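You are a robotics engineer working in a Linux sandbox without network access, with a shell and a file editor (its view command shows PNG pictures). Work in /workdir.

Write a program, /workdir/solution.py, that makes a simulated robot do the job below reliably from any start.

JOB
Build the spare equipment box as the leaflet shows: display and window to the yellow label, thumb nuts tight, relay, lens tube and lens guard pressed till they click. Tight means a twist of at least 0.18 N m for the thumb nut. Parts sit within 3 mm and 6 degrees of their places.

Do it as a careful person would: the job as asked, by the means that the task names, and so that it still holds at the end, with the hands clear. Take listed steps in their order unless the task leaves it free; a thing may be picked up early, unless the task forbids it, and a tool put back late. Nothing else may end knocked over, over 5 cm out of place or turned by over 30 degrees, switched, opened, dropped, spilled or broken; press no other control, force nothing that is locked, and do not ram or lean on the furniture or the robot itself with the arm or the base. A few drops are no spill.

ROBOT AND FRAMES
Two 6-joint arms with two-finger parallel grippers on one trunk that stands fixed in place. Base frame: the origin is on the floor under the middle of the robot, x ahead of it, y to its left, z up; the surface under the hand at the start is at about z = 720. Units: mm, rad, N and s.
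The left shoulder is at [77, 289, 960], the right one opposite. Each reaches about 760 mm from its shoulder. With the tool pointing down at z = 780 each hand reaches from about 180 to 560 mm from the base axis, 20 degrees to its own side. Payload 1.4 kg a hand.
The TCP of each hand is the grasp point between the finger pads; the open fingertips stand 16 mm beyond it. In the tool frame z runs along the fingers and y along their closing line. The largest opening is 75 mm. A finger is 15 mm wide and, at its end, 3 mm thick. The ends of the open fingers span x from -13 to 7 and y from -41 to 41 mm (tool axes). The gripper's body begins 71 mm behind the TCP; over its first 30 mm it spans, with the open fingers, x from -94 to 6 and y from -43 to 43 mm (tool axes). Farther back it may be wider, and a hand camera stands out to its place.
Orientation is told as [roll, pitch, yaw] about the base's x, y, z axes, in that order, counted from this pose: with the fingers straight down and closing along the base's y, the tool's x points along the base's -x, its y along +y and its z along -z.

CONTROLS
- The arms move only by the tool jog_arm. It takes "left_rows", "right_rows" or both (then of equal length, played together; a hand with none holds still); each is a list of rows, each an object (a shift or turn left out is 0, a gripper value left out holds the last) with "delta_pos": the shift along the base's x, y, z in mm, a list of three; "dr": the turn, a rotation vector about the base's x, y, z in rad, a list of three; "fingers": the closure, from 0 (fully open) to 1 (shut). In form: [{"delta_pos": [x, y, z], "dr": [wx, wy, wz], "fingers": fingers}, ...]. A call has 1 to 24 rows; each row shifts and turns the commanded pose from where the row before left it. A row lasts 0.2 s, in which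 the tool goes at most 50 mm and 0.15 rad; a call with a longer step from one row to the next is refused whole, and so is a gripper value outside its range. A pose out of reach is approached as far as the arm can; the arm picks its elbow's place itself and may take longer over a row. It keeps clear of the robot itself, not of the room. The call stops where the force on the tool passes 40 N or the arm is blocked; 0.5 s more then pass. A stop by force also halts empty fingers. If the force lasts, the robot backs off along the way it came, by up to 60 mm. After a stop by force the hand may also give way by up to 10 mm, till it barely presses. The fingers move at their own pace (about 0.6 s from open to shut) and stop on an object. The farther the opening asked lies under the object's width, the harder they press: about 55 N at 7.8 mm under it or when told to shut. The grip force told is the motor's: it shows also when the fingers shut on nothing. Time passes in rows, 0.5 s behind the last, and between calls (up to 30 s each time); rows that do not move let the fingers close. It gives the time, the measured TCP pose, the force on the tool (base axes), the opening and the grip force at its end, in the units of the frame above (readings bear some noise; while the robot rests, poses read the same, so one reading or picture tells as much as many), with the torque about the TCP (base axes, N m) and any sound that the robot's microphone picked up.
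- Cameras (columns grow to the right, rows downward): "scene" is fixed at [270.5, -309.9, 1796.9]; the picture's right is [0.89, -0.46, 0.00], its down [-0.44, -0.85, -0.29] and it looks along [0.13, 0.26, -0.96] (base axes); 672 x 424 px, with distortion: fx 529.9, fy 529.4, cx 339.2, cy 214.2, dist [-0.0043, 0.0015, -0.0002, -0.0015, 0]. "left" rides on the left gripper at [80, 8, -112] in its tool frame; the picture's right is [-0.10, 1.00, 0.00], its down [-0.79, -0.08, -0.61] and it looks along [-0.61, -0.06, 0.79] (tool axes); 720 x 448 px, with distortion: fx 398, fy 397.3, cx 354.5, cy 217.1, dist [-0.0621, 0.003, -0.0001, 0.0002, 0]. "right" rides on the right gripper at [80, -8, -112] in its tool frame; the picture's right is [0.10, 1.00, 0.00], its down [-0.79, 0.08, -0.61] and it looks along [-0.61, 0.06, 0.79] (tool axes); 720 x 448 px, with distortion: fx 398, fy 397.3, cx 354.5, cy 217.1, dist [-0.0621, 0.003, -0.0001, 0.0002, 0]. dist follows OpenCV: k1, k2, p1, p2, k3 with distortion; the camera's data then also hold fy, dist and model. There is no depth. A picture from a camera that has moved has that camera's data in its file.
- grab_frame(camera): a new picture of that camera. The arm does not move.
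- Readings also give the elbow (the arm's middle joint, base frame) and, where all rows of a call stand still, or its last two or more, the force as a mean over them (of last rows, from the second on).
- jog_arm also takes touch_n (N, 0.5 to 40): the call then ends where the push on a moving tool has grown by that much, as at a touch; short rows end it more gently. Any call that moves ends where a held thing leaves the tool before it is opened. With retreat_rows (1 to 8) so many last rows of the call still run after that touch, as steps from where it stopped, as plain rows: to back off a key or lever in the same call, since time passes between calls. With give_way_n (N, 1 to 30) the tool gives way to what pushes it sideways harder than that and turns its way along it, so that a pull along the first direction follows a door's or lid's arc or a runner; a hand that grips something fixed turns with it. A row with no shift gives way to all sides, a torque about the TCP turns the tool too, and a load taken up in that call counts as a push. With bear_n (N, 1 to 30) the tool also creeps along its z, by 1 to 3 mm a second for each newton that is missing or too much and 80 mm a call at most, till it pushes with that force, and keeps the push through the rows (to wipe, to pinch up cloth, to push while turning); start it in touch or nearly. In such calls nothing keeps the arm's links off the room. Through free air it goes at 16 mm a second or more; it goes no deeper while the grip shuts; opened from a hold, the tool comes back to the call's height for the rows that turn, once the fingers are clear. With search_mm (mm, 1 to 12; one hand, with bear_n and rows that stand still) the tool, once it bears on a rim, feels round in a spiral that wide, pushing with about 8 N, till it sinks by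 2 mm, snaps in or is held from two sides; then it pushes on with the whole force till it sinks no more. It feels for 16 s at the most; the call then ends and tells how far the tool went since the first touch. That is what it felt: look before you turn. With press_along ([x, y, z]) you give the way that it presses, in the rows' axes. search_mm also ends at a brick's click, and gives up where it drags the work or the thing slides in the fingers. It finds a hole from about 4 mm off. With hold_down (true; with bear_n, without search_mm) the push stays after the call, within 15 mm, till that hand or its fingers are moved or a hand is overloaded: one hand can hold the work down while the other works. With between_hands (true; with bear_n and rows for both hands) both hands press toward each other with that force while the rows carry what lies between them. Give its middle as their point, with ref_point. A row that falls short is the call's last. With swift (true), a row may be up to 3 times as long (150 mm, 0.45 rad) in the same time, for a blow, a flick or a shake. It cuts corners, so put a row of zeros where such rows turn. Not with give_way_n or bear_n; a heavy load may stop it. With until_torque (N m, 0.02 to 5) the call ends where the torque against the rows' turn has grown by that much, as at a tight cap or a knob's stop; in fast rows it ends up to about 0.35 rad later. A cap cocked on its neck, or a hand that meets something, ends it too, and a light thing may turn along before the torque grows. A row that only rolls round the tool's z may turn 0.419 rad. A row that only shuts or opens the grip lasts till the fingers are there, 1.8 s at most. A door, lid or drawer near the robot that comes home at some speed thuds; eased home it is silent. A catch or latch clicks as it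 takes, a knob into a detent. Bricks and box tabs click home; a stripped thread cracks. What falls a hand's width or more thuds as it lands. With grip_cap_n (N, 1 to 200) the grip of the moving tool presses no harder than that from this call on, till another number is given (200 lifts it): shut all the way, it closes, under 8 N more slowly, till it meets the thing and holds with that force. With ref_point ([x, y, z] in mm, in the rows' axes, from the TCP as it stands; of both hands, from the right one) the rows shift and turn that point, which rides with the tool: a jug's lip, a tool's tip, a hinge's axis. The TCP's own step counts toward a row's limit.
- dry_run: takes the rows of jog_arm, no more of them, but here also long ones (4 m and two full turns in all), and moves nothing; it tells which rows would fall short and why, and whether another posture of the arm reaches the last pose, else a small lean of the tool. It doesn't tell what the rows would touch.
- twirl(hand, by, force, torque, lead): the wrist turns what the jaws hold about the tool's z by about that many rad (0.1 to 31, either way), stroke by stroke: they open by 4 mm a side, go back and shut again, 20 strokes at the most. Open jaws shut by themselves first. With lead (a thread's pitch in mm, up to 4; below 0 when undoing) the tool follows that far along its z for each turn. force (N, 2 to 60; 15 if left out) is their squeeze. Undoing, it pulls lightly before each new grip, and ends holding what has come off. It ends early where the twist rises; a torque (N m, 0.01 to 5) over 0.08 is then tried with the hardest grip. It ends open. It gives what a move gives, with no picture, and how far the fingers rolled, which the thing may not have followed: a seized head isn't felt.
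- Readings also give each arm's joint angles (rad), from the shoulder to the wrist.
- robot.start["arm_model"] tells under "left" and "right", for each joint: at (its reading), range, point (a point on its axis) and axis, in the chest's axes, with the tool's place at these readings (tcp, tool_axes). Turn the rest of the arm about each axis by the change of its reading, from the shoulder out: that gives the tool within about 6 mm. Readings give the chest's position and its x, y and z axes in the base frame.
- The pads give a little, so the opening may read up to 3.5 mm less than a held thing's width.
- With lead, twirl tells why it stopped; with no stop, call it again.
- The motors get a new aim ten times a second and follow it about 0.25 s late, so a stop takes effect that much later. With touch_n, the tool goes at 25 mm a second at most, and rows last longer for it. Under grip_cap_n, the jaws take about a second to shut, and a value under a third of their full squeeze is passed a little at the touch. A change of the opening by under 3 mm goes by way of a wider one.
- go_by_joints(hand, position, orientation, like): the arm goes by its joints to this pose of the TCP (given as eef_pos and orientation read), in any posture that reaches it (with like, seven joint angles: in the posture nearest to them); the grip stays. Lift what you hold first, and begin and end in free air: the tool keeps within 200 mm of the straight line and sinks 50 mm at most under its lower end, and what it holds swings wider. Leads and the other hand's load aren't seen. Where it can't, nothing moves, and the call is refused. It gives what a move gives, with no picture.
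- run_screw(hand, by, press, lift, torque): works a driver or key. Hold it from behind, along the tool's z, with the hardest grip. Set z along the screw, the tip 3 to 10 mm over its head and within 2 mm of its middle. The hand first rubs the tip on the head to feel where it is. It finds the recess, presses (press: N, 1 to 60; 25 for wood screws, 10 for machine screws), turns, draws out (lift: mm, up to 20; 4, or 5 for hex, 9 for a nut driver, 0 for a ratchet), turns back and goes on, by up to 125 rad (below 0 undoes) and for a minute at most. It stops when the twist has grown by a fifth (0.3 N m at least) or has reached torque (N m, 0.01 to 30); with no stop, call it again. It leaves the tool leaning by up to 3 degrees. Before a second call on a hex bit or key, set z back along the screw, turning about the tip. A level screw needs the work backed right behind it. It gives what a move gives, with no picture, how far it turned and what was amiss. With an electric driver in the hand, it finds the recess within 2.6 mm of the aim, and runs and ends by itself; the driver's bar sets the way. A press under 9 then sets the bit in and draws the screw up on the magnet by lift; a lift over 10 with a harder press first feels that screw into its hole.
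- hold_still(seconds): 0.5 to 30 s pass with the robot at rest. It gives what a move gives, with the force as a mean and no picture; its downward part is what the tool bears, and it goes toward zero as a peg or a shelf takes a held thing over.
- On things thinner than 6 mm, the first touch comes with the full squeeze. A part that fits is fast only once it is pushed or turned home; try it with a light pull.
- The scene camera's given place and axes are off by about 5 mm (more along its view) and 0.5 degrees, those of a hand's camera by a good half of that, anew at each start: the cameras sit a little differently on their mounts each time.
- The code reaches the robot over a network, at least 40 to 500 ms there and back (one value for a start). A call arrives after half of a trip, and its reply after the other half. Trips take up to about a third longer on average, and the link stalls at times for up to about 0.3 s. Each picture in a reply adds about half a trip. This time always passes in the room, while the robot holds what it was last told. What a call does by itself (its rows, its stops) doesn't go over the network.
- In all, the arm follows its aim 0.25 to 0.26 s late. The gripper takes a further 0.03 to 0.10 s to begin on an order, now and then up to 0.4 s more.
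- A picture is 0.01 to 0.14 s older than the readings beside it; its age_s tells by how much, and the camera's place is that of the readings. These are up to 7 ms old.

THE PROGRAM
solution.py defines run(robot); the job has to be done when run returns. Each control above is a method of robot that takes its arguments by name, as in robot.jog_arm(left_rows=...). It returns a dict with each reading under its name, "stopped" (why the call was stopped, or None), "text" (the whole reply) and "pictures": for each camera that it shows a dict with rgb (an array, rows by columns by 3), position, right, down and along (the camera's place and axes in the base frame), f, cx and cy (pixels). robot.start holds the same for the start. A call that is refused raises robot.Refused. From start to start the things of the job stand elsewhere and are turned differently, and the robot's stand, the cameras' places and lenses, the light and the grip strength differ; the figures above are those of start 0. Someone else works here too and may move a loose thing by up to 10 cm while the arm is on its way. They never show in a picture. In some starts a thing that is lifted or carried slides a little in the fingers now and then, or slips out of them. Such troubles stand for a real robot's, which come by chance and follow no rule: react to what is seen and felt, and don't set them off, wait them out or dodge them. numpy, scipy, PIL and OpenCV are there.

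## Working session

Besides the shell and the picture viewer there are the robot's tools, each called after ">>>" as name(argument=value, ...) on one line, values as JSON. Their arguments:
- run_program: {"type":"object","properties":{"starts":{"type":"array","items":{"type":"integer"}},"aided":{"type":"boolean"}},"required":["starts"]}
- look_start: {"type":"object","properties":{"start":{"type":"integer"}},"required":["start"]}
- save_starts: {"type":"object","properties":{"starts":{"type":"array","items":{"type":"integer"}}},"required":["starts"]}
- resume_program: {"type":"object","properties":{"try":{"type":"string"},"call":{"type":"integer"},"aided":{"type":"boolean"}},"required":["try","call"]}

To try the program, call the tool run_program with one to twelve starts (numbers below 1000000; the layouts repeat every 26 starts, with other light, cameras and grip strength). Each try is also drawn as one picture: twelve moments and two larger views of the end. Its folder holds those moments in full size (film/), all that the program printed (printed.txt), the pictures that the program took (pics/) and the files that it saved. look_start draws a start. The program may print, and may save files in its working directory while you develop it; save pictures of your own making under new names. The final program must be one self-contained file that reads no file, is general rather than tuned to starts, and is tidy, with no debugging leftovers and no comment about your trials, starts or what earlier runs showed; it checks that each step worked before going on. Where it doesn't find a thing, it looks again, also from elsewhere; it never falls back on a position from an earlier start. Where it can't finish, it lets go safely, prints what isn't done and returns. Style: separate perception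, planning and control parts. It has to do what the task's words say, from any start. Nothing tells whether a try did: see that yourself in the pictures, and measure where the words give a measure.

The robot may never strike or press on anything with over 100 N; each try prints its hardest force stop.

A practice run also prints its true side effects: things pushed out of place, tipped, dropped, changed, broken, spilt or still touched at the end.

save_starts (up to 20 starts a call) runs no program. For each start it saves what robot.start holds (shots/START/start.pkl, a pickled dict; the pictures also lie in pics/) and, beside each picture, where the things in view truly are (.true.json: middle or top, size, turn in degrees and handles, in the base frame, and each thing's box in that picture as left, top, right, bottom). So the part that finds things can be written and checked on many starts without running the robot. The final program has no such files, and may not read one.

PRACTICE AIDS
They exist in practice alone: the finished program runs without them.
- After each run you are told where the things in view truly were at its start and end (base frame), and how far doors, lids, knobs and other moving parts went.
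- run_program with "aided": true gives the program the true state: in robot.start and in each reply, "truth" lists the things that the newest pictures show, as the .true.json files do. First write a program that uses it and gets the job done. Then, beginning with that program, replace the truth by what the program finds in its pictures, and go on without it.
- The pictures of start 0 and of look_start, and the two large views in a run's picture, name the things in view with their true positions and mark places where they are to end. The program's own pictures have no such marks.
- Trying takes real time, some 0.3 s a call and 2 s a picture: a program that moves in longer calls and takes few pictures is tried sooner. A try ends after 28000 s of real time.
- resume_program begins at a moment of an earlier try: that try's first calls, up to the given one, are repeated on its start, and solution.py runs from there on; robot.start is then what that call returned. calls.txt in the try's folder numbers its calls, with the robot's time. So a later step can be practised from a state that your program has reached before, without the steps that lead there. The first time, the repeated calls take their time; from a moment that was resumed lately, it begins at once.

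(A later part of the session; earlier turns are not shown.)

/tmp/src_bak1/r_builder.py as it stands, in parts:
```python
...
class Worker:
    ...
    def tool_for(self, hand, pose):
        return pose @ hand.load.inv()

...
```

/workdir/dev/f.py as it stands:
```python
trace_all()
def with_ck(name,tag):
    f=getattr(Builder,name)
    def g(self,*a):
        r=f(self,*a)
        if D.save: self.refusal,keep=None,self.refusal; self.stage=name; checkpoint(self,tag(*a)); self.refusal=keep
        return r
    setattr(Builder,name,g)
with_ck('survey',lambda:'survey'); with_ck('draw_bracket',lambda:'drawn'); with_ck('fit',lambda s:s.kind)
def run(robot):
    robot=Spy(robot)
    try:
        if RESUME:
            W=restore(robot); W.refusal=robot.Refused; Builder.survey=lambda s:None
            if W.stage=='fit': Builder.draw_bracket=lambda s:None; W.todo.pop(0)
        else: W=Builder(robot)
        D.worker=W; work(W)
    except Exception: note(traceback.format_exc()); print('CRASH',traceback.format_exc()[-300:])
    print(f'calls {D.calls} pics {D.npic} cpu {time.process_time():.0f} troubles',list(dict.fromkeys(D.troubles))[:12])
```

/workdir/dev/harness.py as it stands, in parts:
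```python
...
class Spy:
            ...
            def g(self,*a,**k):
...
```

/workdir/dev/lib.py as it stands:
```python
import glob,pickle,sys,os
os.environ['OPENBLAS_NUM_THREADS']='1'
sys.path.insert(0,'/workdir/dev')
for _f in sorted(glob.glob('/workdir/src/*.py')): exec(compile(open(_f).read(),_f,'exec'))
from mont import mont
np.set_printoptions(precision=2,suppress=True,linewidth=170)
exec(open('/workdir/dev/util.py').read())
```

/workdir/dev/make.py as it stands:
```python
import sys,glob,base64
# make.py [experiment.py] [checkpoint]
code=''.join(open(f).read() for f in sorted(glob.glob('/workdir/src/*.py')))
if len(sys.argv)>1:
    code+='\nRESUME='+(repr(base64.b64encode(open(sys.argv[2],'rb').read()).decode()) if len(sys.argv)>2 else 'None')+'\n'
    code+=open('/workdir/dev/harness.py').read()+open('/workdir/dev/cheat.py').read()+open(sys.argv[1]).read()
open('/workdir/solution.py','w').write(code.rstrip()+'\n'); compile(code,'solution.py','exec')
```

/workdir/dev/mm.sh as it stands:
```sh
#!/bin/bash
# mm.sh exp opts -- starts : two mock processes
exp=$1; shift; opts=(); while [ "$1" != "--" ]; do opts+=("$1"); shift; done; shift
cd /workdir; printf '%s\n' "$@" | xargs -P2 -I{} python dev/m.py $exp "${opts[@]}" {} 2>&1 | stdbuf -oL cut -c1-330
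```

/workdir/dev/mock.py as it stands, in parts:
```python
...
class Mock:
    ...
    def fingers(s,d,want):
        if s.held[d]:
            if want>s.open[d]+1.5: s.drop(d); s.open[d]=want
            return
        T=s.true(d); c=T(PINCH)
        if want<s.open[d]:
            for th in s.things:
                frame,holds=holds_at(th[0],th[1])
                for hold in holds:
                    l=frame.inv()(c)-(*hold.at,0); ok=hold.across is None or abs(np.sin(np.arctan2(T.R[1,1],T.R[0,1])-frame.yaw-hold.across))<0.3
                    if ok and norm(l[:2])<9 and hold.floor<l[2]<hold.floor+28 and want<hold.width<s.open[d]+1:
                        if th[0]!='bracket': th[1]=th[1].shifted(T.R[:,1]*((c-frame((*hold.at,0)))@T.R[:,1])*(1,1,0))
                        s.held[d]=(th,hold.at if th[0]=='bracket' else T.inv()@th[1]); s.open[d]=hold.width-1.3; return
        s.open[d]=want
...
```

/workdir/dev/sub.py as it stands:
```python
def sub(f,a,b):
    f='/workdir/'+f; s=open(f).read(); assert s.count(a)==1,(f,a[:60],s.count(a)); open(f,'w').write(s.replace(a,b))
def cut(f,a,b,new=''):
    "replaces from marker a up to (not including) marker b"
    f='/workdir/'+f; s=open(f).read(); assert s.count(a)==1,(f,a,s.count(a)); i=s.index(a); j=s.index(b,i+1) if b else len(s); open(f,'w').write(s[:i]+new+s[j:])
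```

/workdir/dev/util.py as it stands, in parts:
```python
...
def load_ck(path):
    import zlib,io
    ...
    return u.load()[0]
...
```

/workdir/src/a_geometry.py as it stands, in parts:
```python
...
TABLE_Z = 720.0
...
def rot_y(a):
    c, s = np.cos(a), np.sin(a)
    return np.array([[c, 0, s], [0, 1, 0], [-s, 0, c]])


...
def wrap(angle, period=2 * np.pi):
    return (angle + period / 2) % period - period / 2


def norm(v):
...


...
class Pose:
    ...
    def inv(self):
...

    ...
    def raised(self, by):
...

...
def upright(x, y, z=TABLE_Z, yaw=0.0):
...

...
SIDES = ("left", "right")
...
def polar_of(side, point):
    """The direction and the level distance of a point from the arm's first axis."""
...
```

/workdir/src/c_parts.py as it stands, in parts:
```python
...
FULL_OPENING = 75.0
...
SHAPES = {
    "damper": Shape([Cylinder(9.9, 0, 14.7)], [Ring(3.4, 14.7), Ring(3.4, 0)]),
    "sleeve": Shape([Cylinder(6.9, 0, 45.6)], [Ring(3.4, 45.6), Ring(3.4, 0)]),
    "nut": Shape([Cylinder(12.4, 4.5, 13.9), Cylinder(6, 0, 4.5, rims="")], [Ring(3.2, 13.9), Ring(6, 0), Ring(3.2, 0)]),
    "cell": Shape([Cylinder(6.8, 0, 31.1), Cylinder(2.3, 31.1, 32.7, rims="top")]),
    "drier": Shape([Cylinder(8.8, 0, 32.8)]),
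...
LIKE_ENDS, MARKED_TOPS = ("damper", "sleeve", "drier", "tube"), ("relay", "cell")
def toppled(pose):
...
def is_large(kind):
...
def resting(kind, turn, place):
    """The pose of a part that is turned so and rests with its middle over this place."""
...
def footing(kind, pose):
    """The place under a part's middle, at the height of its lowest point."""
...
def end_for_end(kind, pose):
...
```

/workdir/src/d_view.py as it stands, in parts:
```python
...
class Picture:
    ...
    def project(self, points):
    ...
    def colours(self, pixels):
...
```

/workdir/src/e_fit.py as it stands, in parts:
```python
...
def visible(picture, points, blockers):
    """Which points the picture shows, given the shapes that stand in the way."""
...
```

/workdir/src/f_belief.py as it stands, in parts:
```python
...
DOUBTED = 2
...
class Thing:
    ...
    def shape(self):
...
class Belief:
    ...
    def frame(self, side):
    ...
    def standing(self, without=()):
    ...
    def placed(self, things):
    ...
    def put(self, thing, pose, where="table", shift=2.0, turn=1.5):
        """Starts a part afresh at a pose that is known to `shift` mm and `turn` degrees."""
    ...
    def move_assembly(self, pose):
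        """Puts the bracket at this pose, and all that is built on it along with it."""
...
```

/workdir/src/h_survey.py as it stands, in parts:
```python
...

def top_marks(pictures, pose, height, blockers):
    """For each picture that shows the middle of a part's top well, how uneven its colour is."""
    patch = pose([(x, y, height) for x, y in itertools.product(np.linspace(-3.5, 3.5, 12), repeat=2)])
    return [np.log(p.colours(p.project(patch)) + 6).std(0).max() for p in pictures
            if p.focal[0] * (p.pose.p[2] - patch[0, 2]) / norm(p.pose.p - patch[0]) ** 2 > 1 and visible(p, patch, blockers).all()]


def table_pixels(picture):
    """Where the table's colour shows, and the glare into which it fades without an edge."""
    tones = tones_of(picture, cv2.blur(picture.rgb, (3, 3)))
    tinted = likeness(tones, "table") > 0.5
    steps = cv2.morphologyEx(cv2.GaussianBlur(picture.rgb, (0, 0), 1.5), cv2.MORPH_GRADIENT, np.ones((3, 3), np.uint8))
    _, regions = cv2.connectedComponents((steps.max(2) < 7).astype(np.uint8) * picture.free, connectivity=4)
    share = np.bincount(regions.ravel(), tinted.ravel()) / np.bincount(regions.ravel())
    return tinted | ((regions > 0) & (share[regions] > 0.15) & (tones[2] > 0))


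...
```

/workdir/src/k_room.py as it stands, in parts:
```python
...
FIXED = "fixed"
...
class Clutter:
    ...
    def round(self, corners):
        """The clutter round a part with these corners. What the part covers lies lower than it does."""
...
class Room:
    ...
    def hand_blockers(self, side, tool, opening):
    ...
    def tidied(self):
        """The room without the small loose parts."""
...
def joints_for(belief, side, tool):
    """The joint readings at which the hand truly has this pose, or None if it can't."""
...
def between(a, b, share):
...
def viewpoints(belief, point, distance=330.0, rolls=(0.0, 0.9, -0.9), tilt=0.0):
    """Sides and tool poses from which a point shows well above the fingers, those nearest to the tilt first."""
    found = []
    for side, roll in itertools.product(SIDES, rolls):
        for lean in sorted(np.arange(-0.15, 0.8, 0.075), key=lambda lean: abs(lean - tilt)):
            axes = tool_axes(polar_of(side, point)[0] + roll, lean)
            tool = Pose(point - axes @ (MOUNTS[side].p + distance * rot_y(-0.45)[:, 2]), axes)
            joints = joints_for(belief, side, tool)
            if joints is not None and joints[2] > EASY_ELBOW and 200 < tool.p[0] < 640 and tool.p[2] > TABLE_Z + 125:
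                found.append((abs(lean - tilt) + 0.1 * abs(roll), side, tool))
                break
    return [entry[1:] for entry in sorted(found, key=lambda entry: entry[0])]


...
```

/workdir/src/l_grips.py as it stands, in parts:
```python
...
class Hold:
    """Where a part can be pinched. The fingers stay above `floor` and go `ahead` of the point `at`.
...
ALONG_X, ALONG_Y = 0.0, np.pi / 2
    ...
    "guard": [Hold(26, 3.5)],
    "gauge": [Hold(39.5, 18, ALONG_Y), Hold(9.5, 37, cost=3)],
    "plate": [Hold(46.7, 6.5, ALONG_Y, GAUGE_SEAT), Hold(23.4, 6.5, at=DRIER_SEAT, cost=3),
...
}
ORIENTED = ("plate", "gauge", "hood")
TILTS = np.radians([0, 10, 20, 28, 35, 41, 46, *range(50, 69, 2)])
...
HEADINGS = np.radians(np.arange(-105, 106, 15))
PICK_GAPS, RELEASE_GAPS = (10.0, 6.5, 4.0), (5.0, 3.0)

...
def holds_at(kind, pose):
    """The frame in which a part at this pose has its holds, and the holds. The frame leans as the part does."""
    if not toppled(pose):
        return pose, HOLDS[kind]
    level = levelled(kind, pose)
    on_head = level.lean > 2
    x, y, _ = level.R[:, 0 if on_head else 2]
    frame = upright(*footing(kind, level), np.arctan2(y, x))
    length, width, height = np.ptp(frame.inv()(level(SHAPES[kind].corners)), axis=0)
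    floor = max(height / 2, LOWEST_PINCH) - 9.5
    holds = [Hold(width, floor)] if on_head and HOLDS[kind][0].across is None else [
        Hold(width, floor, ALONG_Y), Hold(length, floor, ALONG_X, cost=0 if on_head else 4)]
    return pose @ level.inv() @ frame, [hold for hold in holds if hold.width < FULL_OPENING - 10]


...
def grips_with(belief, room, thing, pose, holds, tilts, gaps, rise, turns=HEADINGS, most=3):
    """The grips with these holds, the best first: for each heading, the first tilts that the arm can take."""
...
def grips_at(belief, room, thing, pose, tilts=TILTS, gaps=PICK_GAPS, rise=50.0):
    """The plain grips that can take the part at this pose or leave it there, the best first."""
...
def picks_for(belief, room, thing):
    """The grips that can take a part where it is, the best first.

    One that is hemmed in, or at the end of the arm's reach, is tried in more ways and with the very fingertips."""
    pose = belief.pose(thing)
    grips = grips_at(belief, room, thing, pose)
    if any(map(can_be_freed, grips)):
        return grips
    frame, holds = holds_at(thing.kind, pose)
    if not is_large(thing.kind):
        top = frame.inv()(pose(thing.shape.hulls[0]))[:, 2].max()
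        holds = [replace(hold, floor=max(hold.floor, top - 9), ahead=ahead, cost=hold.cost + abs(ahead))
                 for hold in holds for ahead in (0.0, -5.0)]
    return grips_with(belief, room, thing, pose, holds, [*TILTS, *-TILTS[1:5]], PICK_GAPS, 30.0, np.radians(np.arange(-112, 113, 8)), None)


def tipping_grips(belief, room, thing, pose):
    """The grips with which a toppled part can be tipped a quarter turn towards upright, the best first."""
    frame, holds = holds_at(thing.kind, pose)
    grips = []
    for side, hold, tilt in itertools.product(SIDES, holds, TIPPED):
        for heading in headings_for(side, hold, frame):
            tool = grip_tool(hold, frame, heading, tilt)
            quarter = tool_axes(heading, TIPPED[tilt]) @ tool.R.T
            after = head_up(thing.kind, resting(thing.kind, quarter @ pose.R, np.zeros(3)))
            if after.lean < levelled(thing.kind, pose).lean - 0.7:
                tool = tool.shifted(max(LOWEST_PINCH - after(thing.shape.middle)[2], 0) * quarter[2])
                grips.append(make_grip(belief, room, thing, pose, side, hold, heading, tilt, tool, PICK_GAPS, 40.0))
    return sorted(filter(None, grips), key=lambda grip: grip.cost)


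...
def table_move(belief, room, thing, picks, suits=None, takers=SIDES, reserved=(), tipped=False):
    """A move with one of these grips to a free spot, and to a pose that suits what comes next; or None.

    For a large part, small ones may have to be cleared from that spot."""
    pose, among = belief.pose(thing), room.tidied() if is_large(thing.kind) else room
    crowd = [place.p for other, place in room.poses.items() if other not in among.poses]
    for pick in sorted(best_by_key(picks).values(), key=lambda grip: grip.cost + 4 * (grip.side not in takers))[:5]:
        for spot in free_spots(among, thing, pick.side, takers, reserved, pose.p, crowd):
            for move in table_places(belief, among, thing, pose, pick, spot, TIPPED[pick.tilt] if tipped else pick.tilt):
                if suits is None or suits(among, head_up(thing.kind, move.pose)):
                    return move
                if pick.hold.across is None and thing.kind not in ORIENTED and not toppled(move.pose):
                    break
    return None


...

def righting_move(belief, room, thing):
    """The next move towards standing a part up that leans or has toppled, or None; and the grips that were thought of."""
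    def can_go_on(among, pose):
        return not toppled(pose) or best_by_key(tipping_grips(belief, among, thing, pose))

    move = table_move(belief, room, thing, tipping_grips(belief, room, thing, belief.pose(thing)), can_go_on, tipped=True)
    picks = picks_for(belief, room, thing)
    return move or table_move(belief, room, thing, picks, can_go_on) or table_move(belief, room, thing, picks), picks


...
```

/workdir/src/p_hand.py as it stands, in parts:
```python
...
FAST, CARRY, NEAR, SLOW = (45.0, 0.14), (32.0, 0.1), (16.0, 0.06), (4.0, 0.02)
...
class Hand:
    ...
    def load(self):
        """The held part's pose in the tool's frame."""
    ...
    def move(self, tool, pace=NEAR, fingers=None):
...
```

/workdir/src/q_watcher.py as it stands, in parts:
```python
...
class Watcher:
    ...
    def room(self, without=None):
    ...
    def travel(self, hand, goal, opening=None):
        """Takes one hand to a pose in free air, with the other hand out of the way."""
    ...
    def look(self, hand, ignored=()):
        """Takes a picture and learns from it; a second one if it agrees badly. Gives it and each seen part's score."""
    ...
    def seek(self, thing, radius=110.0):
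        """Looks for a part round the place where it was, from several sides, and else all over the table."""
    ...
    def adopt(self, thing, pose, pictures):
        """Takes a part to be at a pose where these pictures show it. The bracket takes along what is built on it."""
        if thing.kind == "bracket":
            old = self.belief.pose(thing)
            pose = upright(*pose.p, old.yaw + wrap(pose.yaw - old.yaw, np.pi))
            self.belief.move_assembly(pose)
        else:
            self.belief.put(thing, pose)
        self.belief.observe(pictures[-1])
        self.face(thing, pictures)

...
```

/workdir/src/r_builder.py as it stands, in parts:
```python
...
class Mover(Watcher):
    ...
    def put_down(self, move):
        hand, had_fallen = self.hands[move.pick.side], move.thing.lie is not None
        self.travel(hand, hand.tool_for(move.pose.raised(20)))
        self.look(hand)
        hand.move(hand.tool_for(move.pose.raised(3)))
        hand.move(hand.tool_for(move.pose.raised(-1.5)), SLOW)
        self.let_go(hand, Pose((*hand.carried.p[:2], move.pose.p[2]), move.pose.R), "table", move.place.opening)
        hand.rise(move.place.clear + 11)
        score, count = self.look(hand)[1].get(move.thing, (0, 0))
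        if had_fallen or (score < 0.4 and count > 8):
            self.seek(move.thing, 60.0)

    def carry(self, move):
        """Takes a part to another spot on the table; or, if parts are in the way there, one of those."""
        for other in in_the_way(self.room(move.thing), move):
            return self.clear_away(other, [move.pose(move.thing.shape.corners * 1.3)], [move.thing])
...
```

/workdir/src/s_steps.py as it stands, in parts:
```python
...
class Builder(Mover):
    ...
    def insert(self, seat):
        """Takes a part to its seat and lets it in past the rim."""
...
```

```bash
cd /workdir; cat > /tmp/ed.py <<'EOF'
import sys; sys.path.insert(0,'/workdir/dev')
from sub import *
cut('src/h_survey.py','def top_marks(','def table_pixels(','''def right_way_round(pictures, kind, pose, before, blockers):
    """Settles which end of a part is its top if only a mark tells that: lying, as it was before; standing, by the mark."""
    if kind not in MARKED_TOPS:
        return pose
    if toppled(pose):
        return end_for_end(kind, pose) if pose.R[:2, 2] @ before.R[:2, 2] < -0.5 else pose
    patch = pose([(x, y, SHAPES[kind].height) for x, y in itertools.product(np.linspace(-3.5, 3.5, 12), repeat=2)])
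    uneven = [np.log(p.colours(p.project(patch)) + 6).std(0).max() for p in pictures
              if p.focal[0] * (p.pose.p[2] - patch[0, 2]) / norm(p.pose.p - patch[0]) ** 2 > 1 and visible(p, patch, blockers).all()]
    return end_for_end(kind, pose) if max(uneven, default=1.0) < 0.1 else pose


''')
sub('src/q_watcher.py','''        if thing.kind == "bracket":
            old = self.belief.pose(thing)
            pose = upright(*pose.p, old.yaw + wrap(pose.yaw - old.yaw, np.pi))
            self.belief.move_assembly(pose)
        else:
            self.belief.put(thing, pose)
''','''        old = self.belief.pose(thing)
        if thing.kind == "bracket":
            self.belief.move_assembly(upright(*pose.p, old.yaw + wrap(pose.yaw - old.yaw, np.pi)))
        else:
            self.belief.put(thing, right_way_round(pictures, thing.kind, pose, old, self.belief.placed(self.belief.standing([thing]))))
''')
sub('src/k_room.py','distance * rot_y(-0.45)[:, 2]','distance * rot_y(-0.4)[:, 2]')
# holds
sub('src/l_grips.py','''    "gauge": [Hold(39.5, 18, ALONG_Y), Hold(9.5, 37, cost=3)],''','''    "gauge": [Hold(39.5, 18, ALONG_Y)],''')
sub('src/l_grips.py','''ORIENTED = (''','''SPARE_HOLDS = {"gauge": [Hold(69.3, 18, ALONG_X, cost=2), Hold(9.5, 37, cost=5)]}
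ORIENTED = (''')
sub('src/l_grips.py','''PICK_GAPS, RELEASE_GAPS =''','''# For a part that can't be taken otherwise: how deep the fingers go at the least, their tilts and their headings.
ALL_ROUND = [*TILTS, *-TILTS[1:5]], np.radians(np.arange(-112, 113, 8))
FAR_OUT = np.radians(np.arange(50, 70)), np.radians(np.arange(-24, 25, 3))
LAST_RESORTS = [(9.0, *ALL_ROUND), (9.0, *FAR_OUT), (7.0, *FAR_OUT), (5.5, *FAR_OUT)]
PICK_GAPS, RELEASE_GAPS =''')
sub('src/l_grips.py','if hold.width < FULL_OPENING - 10]','if hold.width < FULL_OPENING - 4]')
cut('src/l_grips.py','''    grips = grips_at(belief, room, thing, pose)
    if any(map''','def tipping_grips(','''    frame, holds = holds_at(thing.kind, pose)
    holds = holds + ([] if toppled(pose) else SPARE_HOLDS.get(thing.kind, []))
    top = frame.inv()(pose(thing.shape.hulls[0]))[:, 2].max()
    grips = grips_at(belief, room, thing, pose)
    for depth, tilts, turns in LAST_RESORTS:
        if any(map(can_be_freed, grips)):
            break
        tips = [replace(hold, floor=max(hold.floor, top - depth), ahead=-2.0) for hold in holds]
        grips = grips_with(belief, room, thing, pose, holds if thing.kind in ORIENTED else tips, tilts, PICK_GAPS, 30.0, turns, None)
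    return grips


''')
sub('src/l_grips.py','''    move = table_move(belief, room, thing, tipping_grips(belief, room, thing, belief.pose(thing)), can_go_on, tipped=True)
    picks = picks_for(belief, room, thing)
    return move or table_move(belief, room, thing, picks, can_go_on) or table_move(belief, room, thing, picks), picks
''','''    move = table_move(belief, room, thing, tipping_grips(belief, room, thing, belief.pose(thing)), can_go_on, tipped=True)
    picks = picks_for(belief, room, thing)
    return move or table_move(belief, room, thing, picks, can_go_on) or table_move(belief, room, thing, picks), picks
''')
sub('src/l_grips.py','''    For a large part, small ones may have to be cleared from that spot."""
    pose, among = belief.pose(thing), room.tidied() if is_large(thing.kind) else room
''','''    For a large part, small ones may have to be cleared from that spot. A part that does not rest on the table may hide another."""
    pose, among = belief.pose(thing), room.tidied() if is_large(thing.kind) else room
    if thing.z > TABLE_Z + 3 or thing.lie is not None:
        reserved = [*reserved, pose(thing.shape.corners)]
''')
sub('src/l_grips.py','''def righting_move(''','''def landing(belief, room, move, load):
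    """The tool's pose that puts a held part down as planned; or leaning, if it has swung so far that the hand can't make up for it."""
    kind, place = move.thing.kind, move.place
    for share in (1, 0.5, 0):
        tool = resting(kind, between(place.tool @ load, move.pose, share).R, footing(kind, move.pose)) @ load.inv()
        if joints_for(belief, place.side, tool) is not None and FIXED not in room.hand_blockers(place.side, tool, place.opening):
            break
    return tool


def righting_move(''')
sub('src/r_builder.py','''        self.travel(hand, hand.tool_for(move.pose.raised(20)))
        self.look(hand)
        hand.move(hand.tool_for(move.pose.raised(3)))
        hand.move(hand.tool_for(move.pose.raised(-1.5)), SLOW)
''','''        self.travel(hand, landing(self.belief, self.room(), move, hand.load).raised(20))
        self.look(hand)
        tool = landing(self.belief, self.room(), move, hand.load)
        hand.move(tool.raised(3))
        hand.move(tool.raised(-1.5), SLOW)
''')
sub('src/r_builder.py','''            self.seek(move.thing, 60.0)
''','''            self.seek(move.thing, 60.0)
        for thing in self.belief.things:
            if had_fallen and thing.where == "lost":
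                thing.misses = DOUBTED
''')
EOF
python /tmp/ed.py; grep -n "in_the_way\|ahead" src/*.py; sed -n 1,3p dev/t2.py >/dev/null
cat > dev/t2.py <<'EOF'
exec(open('/workdir/dev/lib.py').read())
import glob,time
def gs(g): return f"{g.side} w{g.hold.width:.0f} t{np.degrees(g.tilt):.0f} h{np.degrees(g.heading):.0f} fl{g.hold.floor:.1f} ah{g.hold.ahead} c{g.cost:.1f} {[getattr(b,'kind',b) for b in g.blockers]}"
for run in sorted(glob.glob('/workdir/runs/03[02]_start*')):
    f=glob.glob(run+'/ck/*survey*')
    if not f: continue
    W=load_ck(f[0]); B=W.belief
    reach=lambda t:min(polar_of(s,B.pose(t).p)[1] for s in SIDES)
    for t in B.standing():
        if (reach(t)>680 or t.kind=='gauge' and reach(t)>480) and t.kind!='bracket':
            t0=time.time(); g=picks_for(B,W.room(t),t); print(run[-11:],t.kind,round(reach(t)),len(g),[gs(x) for x in g[:2]],f'{time.time()-t0:.1f}s')
EOF
python dev/t2.py
```

```text
src/l_grips.py:7:    """Where a part can be pinched. The fingers stay above `floor` and go `ahead` of the point `at`.
src/l_grips.py:15:    ahead: float = 0.0
src/l_grips.py:25:    "relay": [Hold(18, 14, ALONG_Y), Hold(24, 14, ALONG_X, ahead=3.5)],
src/l_grips.py:87:    return Pose(frame((*hold.at, height)) + lean @ rot_z(heading)[:, 0] * hold.ahead - axes @ PINCH, axes)
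src/l_grips.py:154:        tips = [replace(hold, floor=max(hold.floor, top - depth), ahead=-2.0) for hold in holds]
src/l_grips.py:275:def in_the_way(room, move):
src/r_builder.py:65:        for other in in_the_way(self.room(move.thing), move):
030_start57 gauge 565 3 ['right w40 t28 h33 fl18.0 ah0.0 c2.1 []', 'right w40 t35 h33 fl18.0 ah0.0 c2.5 []'] 0.1s
030_start58 gauge 518 3 ['right w40 t20 h320 fl18.0 ah0.0 c1.1 []', 'right w40 t10 h320 fl18.0 ah0.0 c1.4 []'] 0.1s
032_start65 gauge 702 46 ['right w10 t60 h26 fl37.0 ah0.0 c8.3 []', 'right w10 t60 h10 fl37.0 ah0.0 c8.3 []'] 1.2s
032_start65 sleeve 708 17 ['left w14 t56 h-38 fl22.0 ah0.0 c3.6 []', 'left w14 t58 h-38 fl31.0 ah0.0 c3.8 []'] 0.9s
032_start65 sleeve 707 20 ['left w14 t56 h-18 fl22.0 ah0.0 c3.0 []', 'left w14 t54 h-18 fl22.0 ah0.0 c3.3 []'] 0.8s
032_start66 gauge 642 227 ['right w10 t41 h24 fl37.0 ah0.0 c7.2 []', 'right w10 t41 h16 fl37.0 ah0.0 c7.2 []'] 3.4s
032_start67 hood 693 3 ['right w15 t56 h18 fl53.0 ah0.0 c3.9 []', 'right w15 t54 h18 fl53.0 ah0.0 c4.5 []'] 0.1s
032_start70 drier 698 20 ['right w18 t56 h38 fl14.0 ah0.0 c3.3 []', 'right w18 t52 h23 fl14.0 ah0.0 c3.5 []'] 0.5s
032_start71 damper 690 11 ['right w20 t54 h42 fl3.5 ah0.0 c5.1 []', "right w20 t52 h12 fl3.5 ah0.0 c12.7 ['sleeve']"] 0.5s
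032_start71 relay 707 12 ["right w18 t56 h25 fl24.6 ah-2.0 c13.0 ['bracket']", "right w18 t57 h25 fl24.6 ah-2.0 c13.0 ['bracket']"] 0.9s
032_start77 drier 708 7 ['right w18 t58 h21 fl14.0 ah0.0 c3.2 []', 'right w18 t56 h21 fl14.0 ah0.0 c3.7 []'] 0.4s
032_start77 sleeve 691 26 ['left w14 t56 h-0 fl22.0 ah0.0 c3.0 []', 'left w14 t58 h-15 fl22.0 ah0.0 c3.5 []'] 0.6s
032_start81 gauge 508 6 ['right w40 t10 h-16 fl18.0 ah0.0 c0.7 []', 'right w40 t20 h-16 fl18.0 ah0.0 c1.3 []'] 0.1s
032_start81 tube 703 5 ['left w16 t56 h-33 fl7.0 ah0.0 c4.3 []', 'left w16 t56 h-3 fl7.0 ah0.0 c4.4 []'] 0.4s
032_start85 gauge 514 3 ['right w40 t10 h37 fl18.0 ah0.0 c0.8 []', 'right w40 t20 h37 fl18.0 ah0.0 c1.4 []'] 0.0s
032_start85 drier 685 238 ["right w18 t50 h16 fl27.3 ah-2.0 c12.6 ['bracket']", "right w18 t50 h19 fl27.3 ah-2.0 c12.7 ['bracket']"] 10.9s
032_start85 guard 704 1 ['left w26 t54 h-12 fl4.2 ah-2.0 c4.4 []'] 1.3s
032_start87 gauge 543 4 ['right w40 t0 h105 fl18.0 ah0.0 c2.3 []', 'right w40 t28 h285 fl18.0 ah0.0 c2.9 []'] 0.1s
032_start87 sleeve 742 0 [] 3.7s
```

```bash
cd /workdir; timeout 570 dev/mm.sh dev/f.py -b -1 -- 13 14 7 19 25 3 15 12
```

```text
13 built 5 t 353 cpu 39 [(342, 'HIT right gauge')] Stopped: the fingers missed the gauge.  calls 163 pics 86 cpu 40 troubles ['160:the fingers missed the gauge']
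14 built 20 t 1609 cpu 116 []  calls 696 pics 305 cpu 117 troubles []
7 built 20 t 1546 cpu 111 []  calls 671 pics 289 cpu 112 troubles []
19 built 20 t 1562 cpu 134 []  calls 672 pics 289 cpu 135 troubles []
25 built 20 t 1554 cpu 129 []  calls 677 pics 293 cpu 130 troubles []
3 built 20 t 1583 cpu 123 []  calls 696 pics 307 cpu 124 troubles []
```

```bash
cd /workdir; pkill -f dev/m.py; sed -i 's/                for hold in holds:/                for hold in holds+([] if toppled(th[1]) else SPARE_HOLDS.get(th[0],[])):/' dev/mock.py; timeout 400 dev/mm.sh dev/f.py -b -1 -- 13 15; cp -r src /tmp/src_bak5; python dev/make.py dev/f.py; df -h /workdir | tail -1; free -m
```

```text
13 built 20 t 1611 cpu 117 []  calls 694 pics 299 cpu 117 troubles []
15 built 20 t 1596 cpu 138 []  calls 697 pics 301 cpu 138 troubles []
/dev/vda        252G  6.6G   75G   9% /
               total        used        free      shared  buff/cache   available
Mem:            3987         407        3238          13         583        3579
Swap:              0           0           0
```

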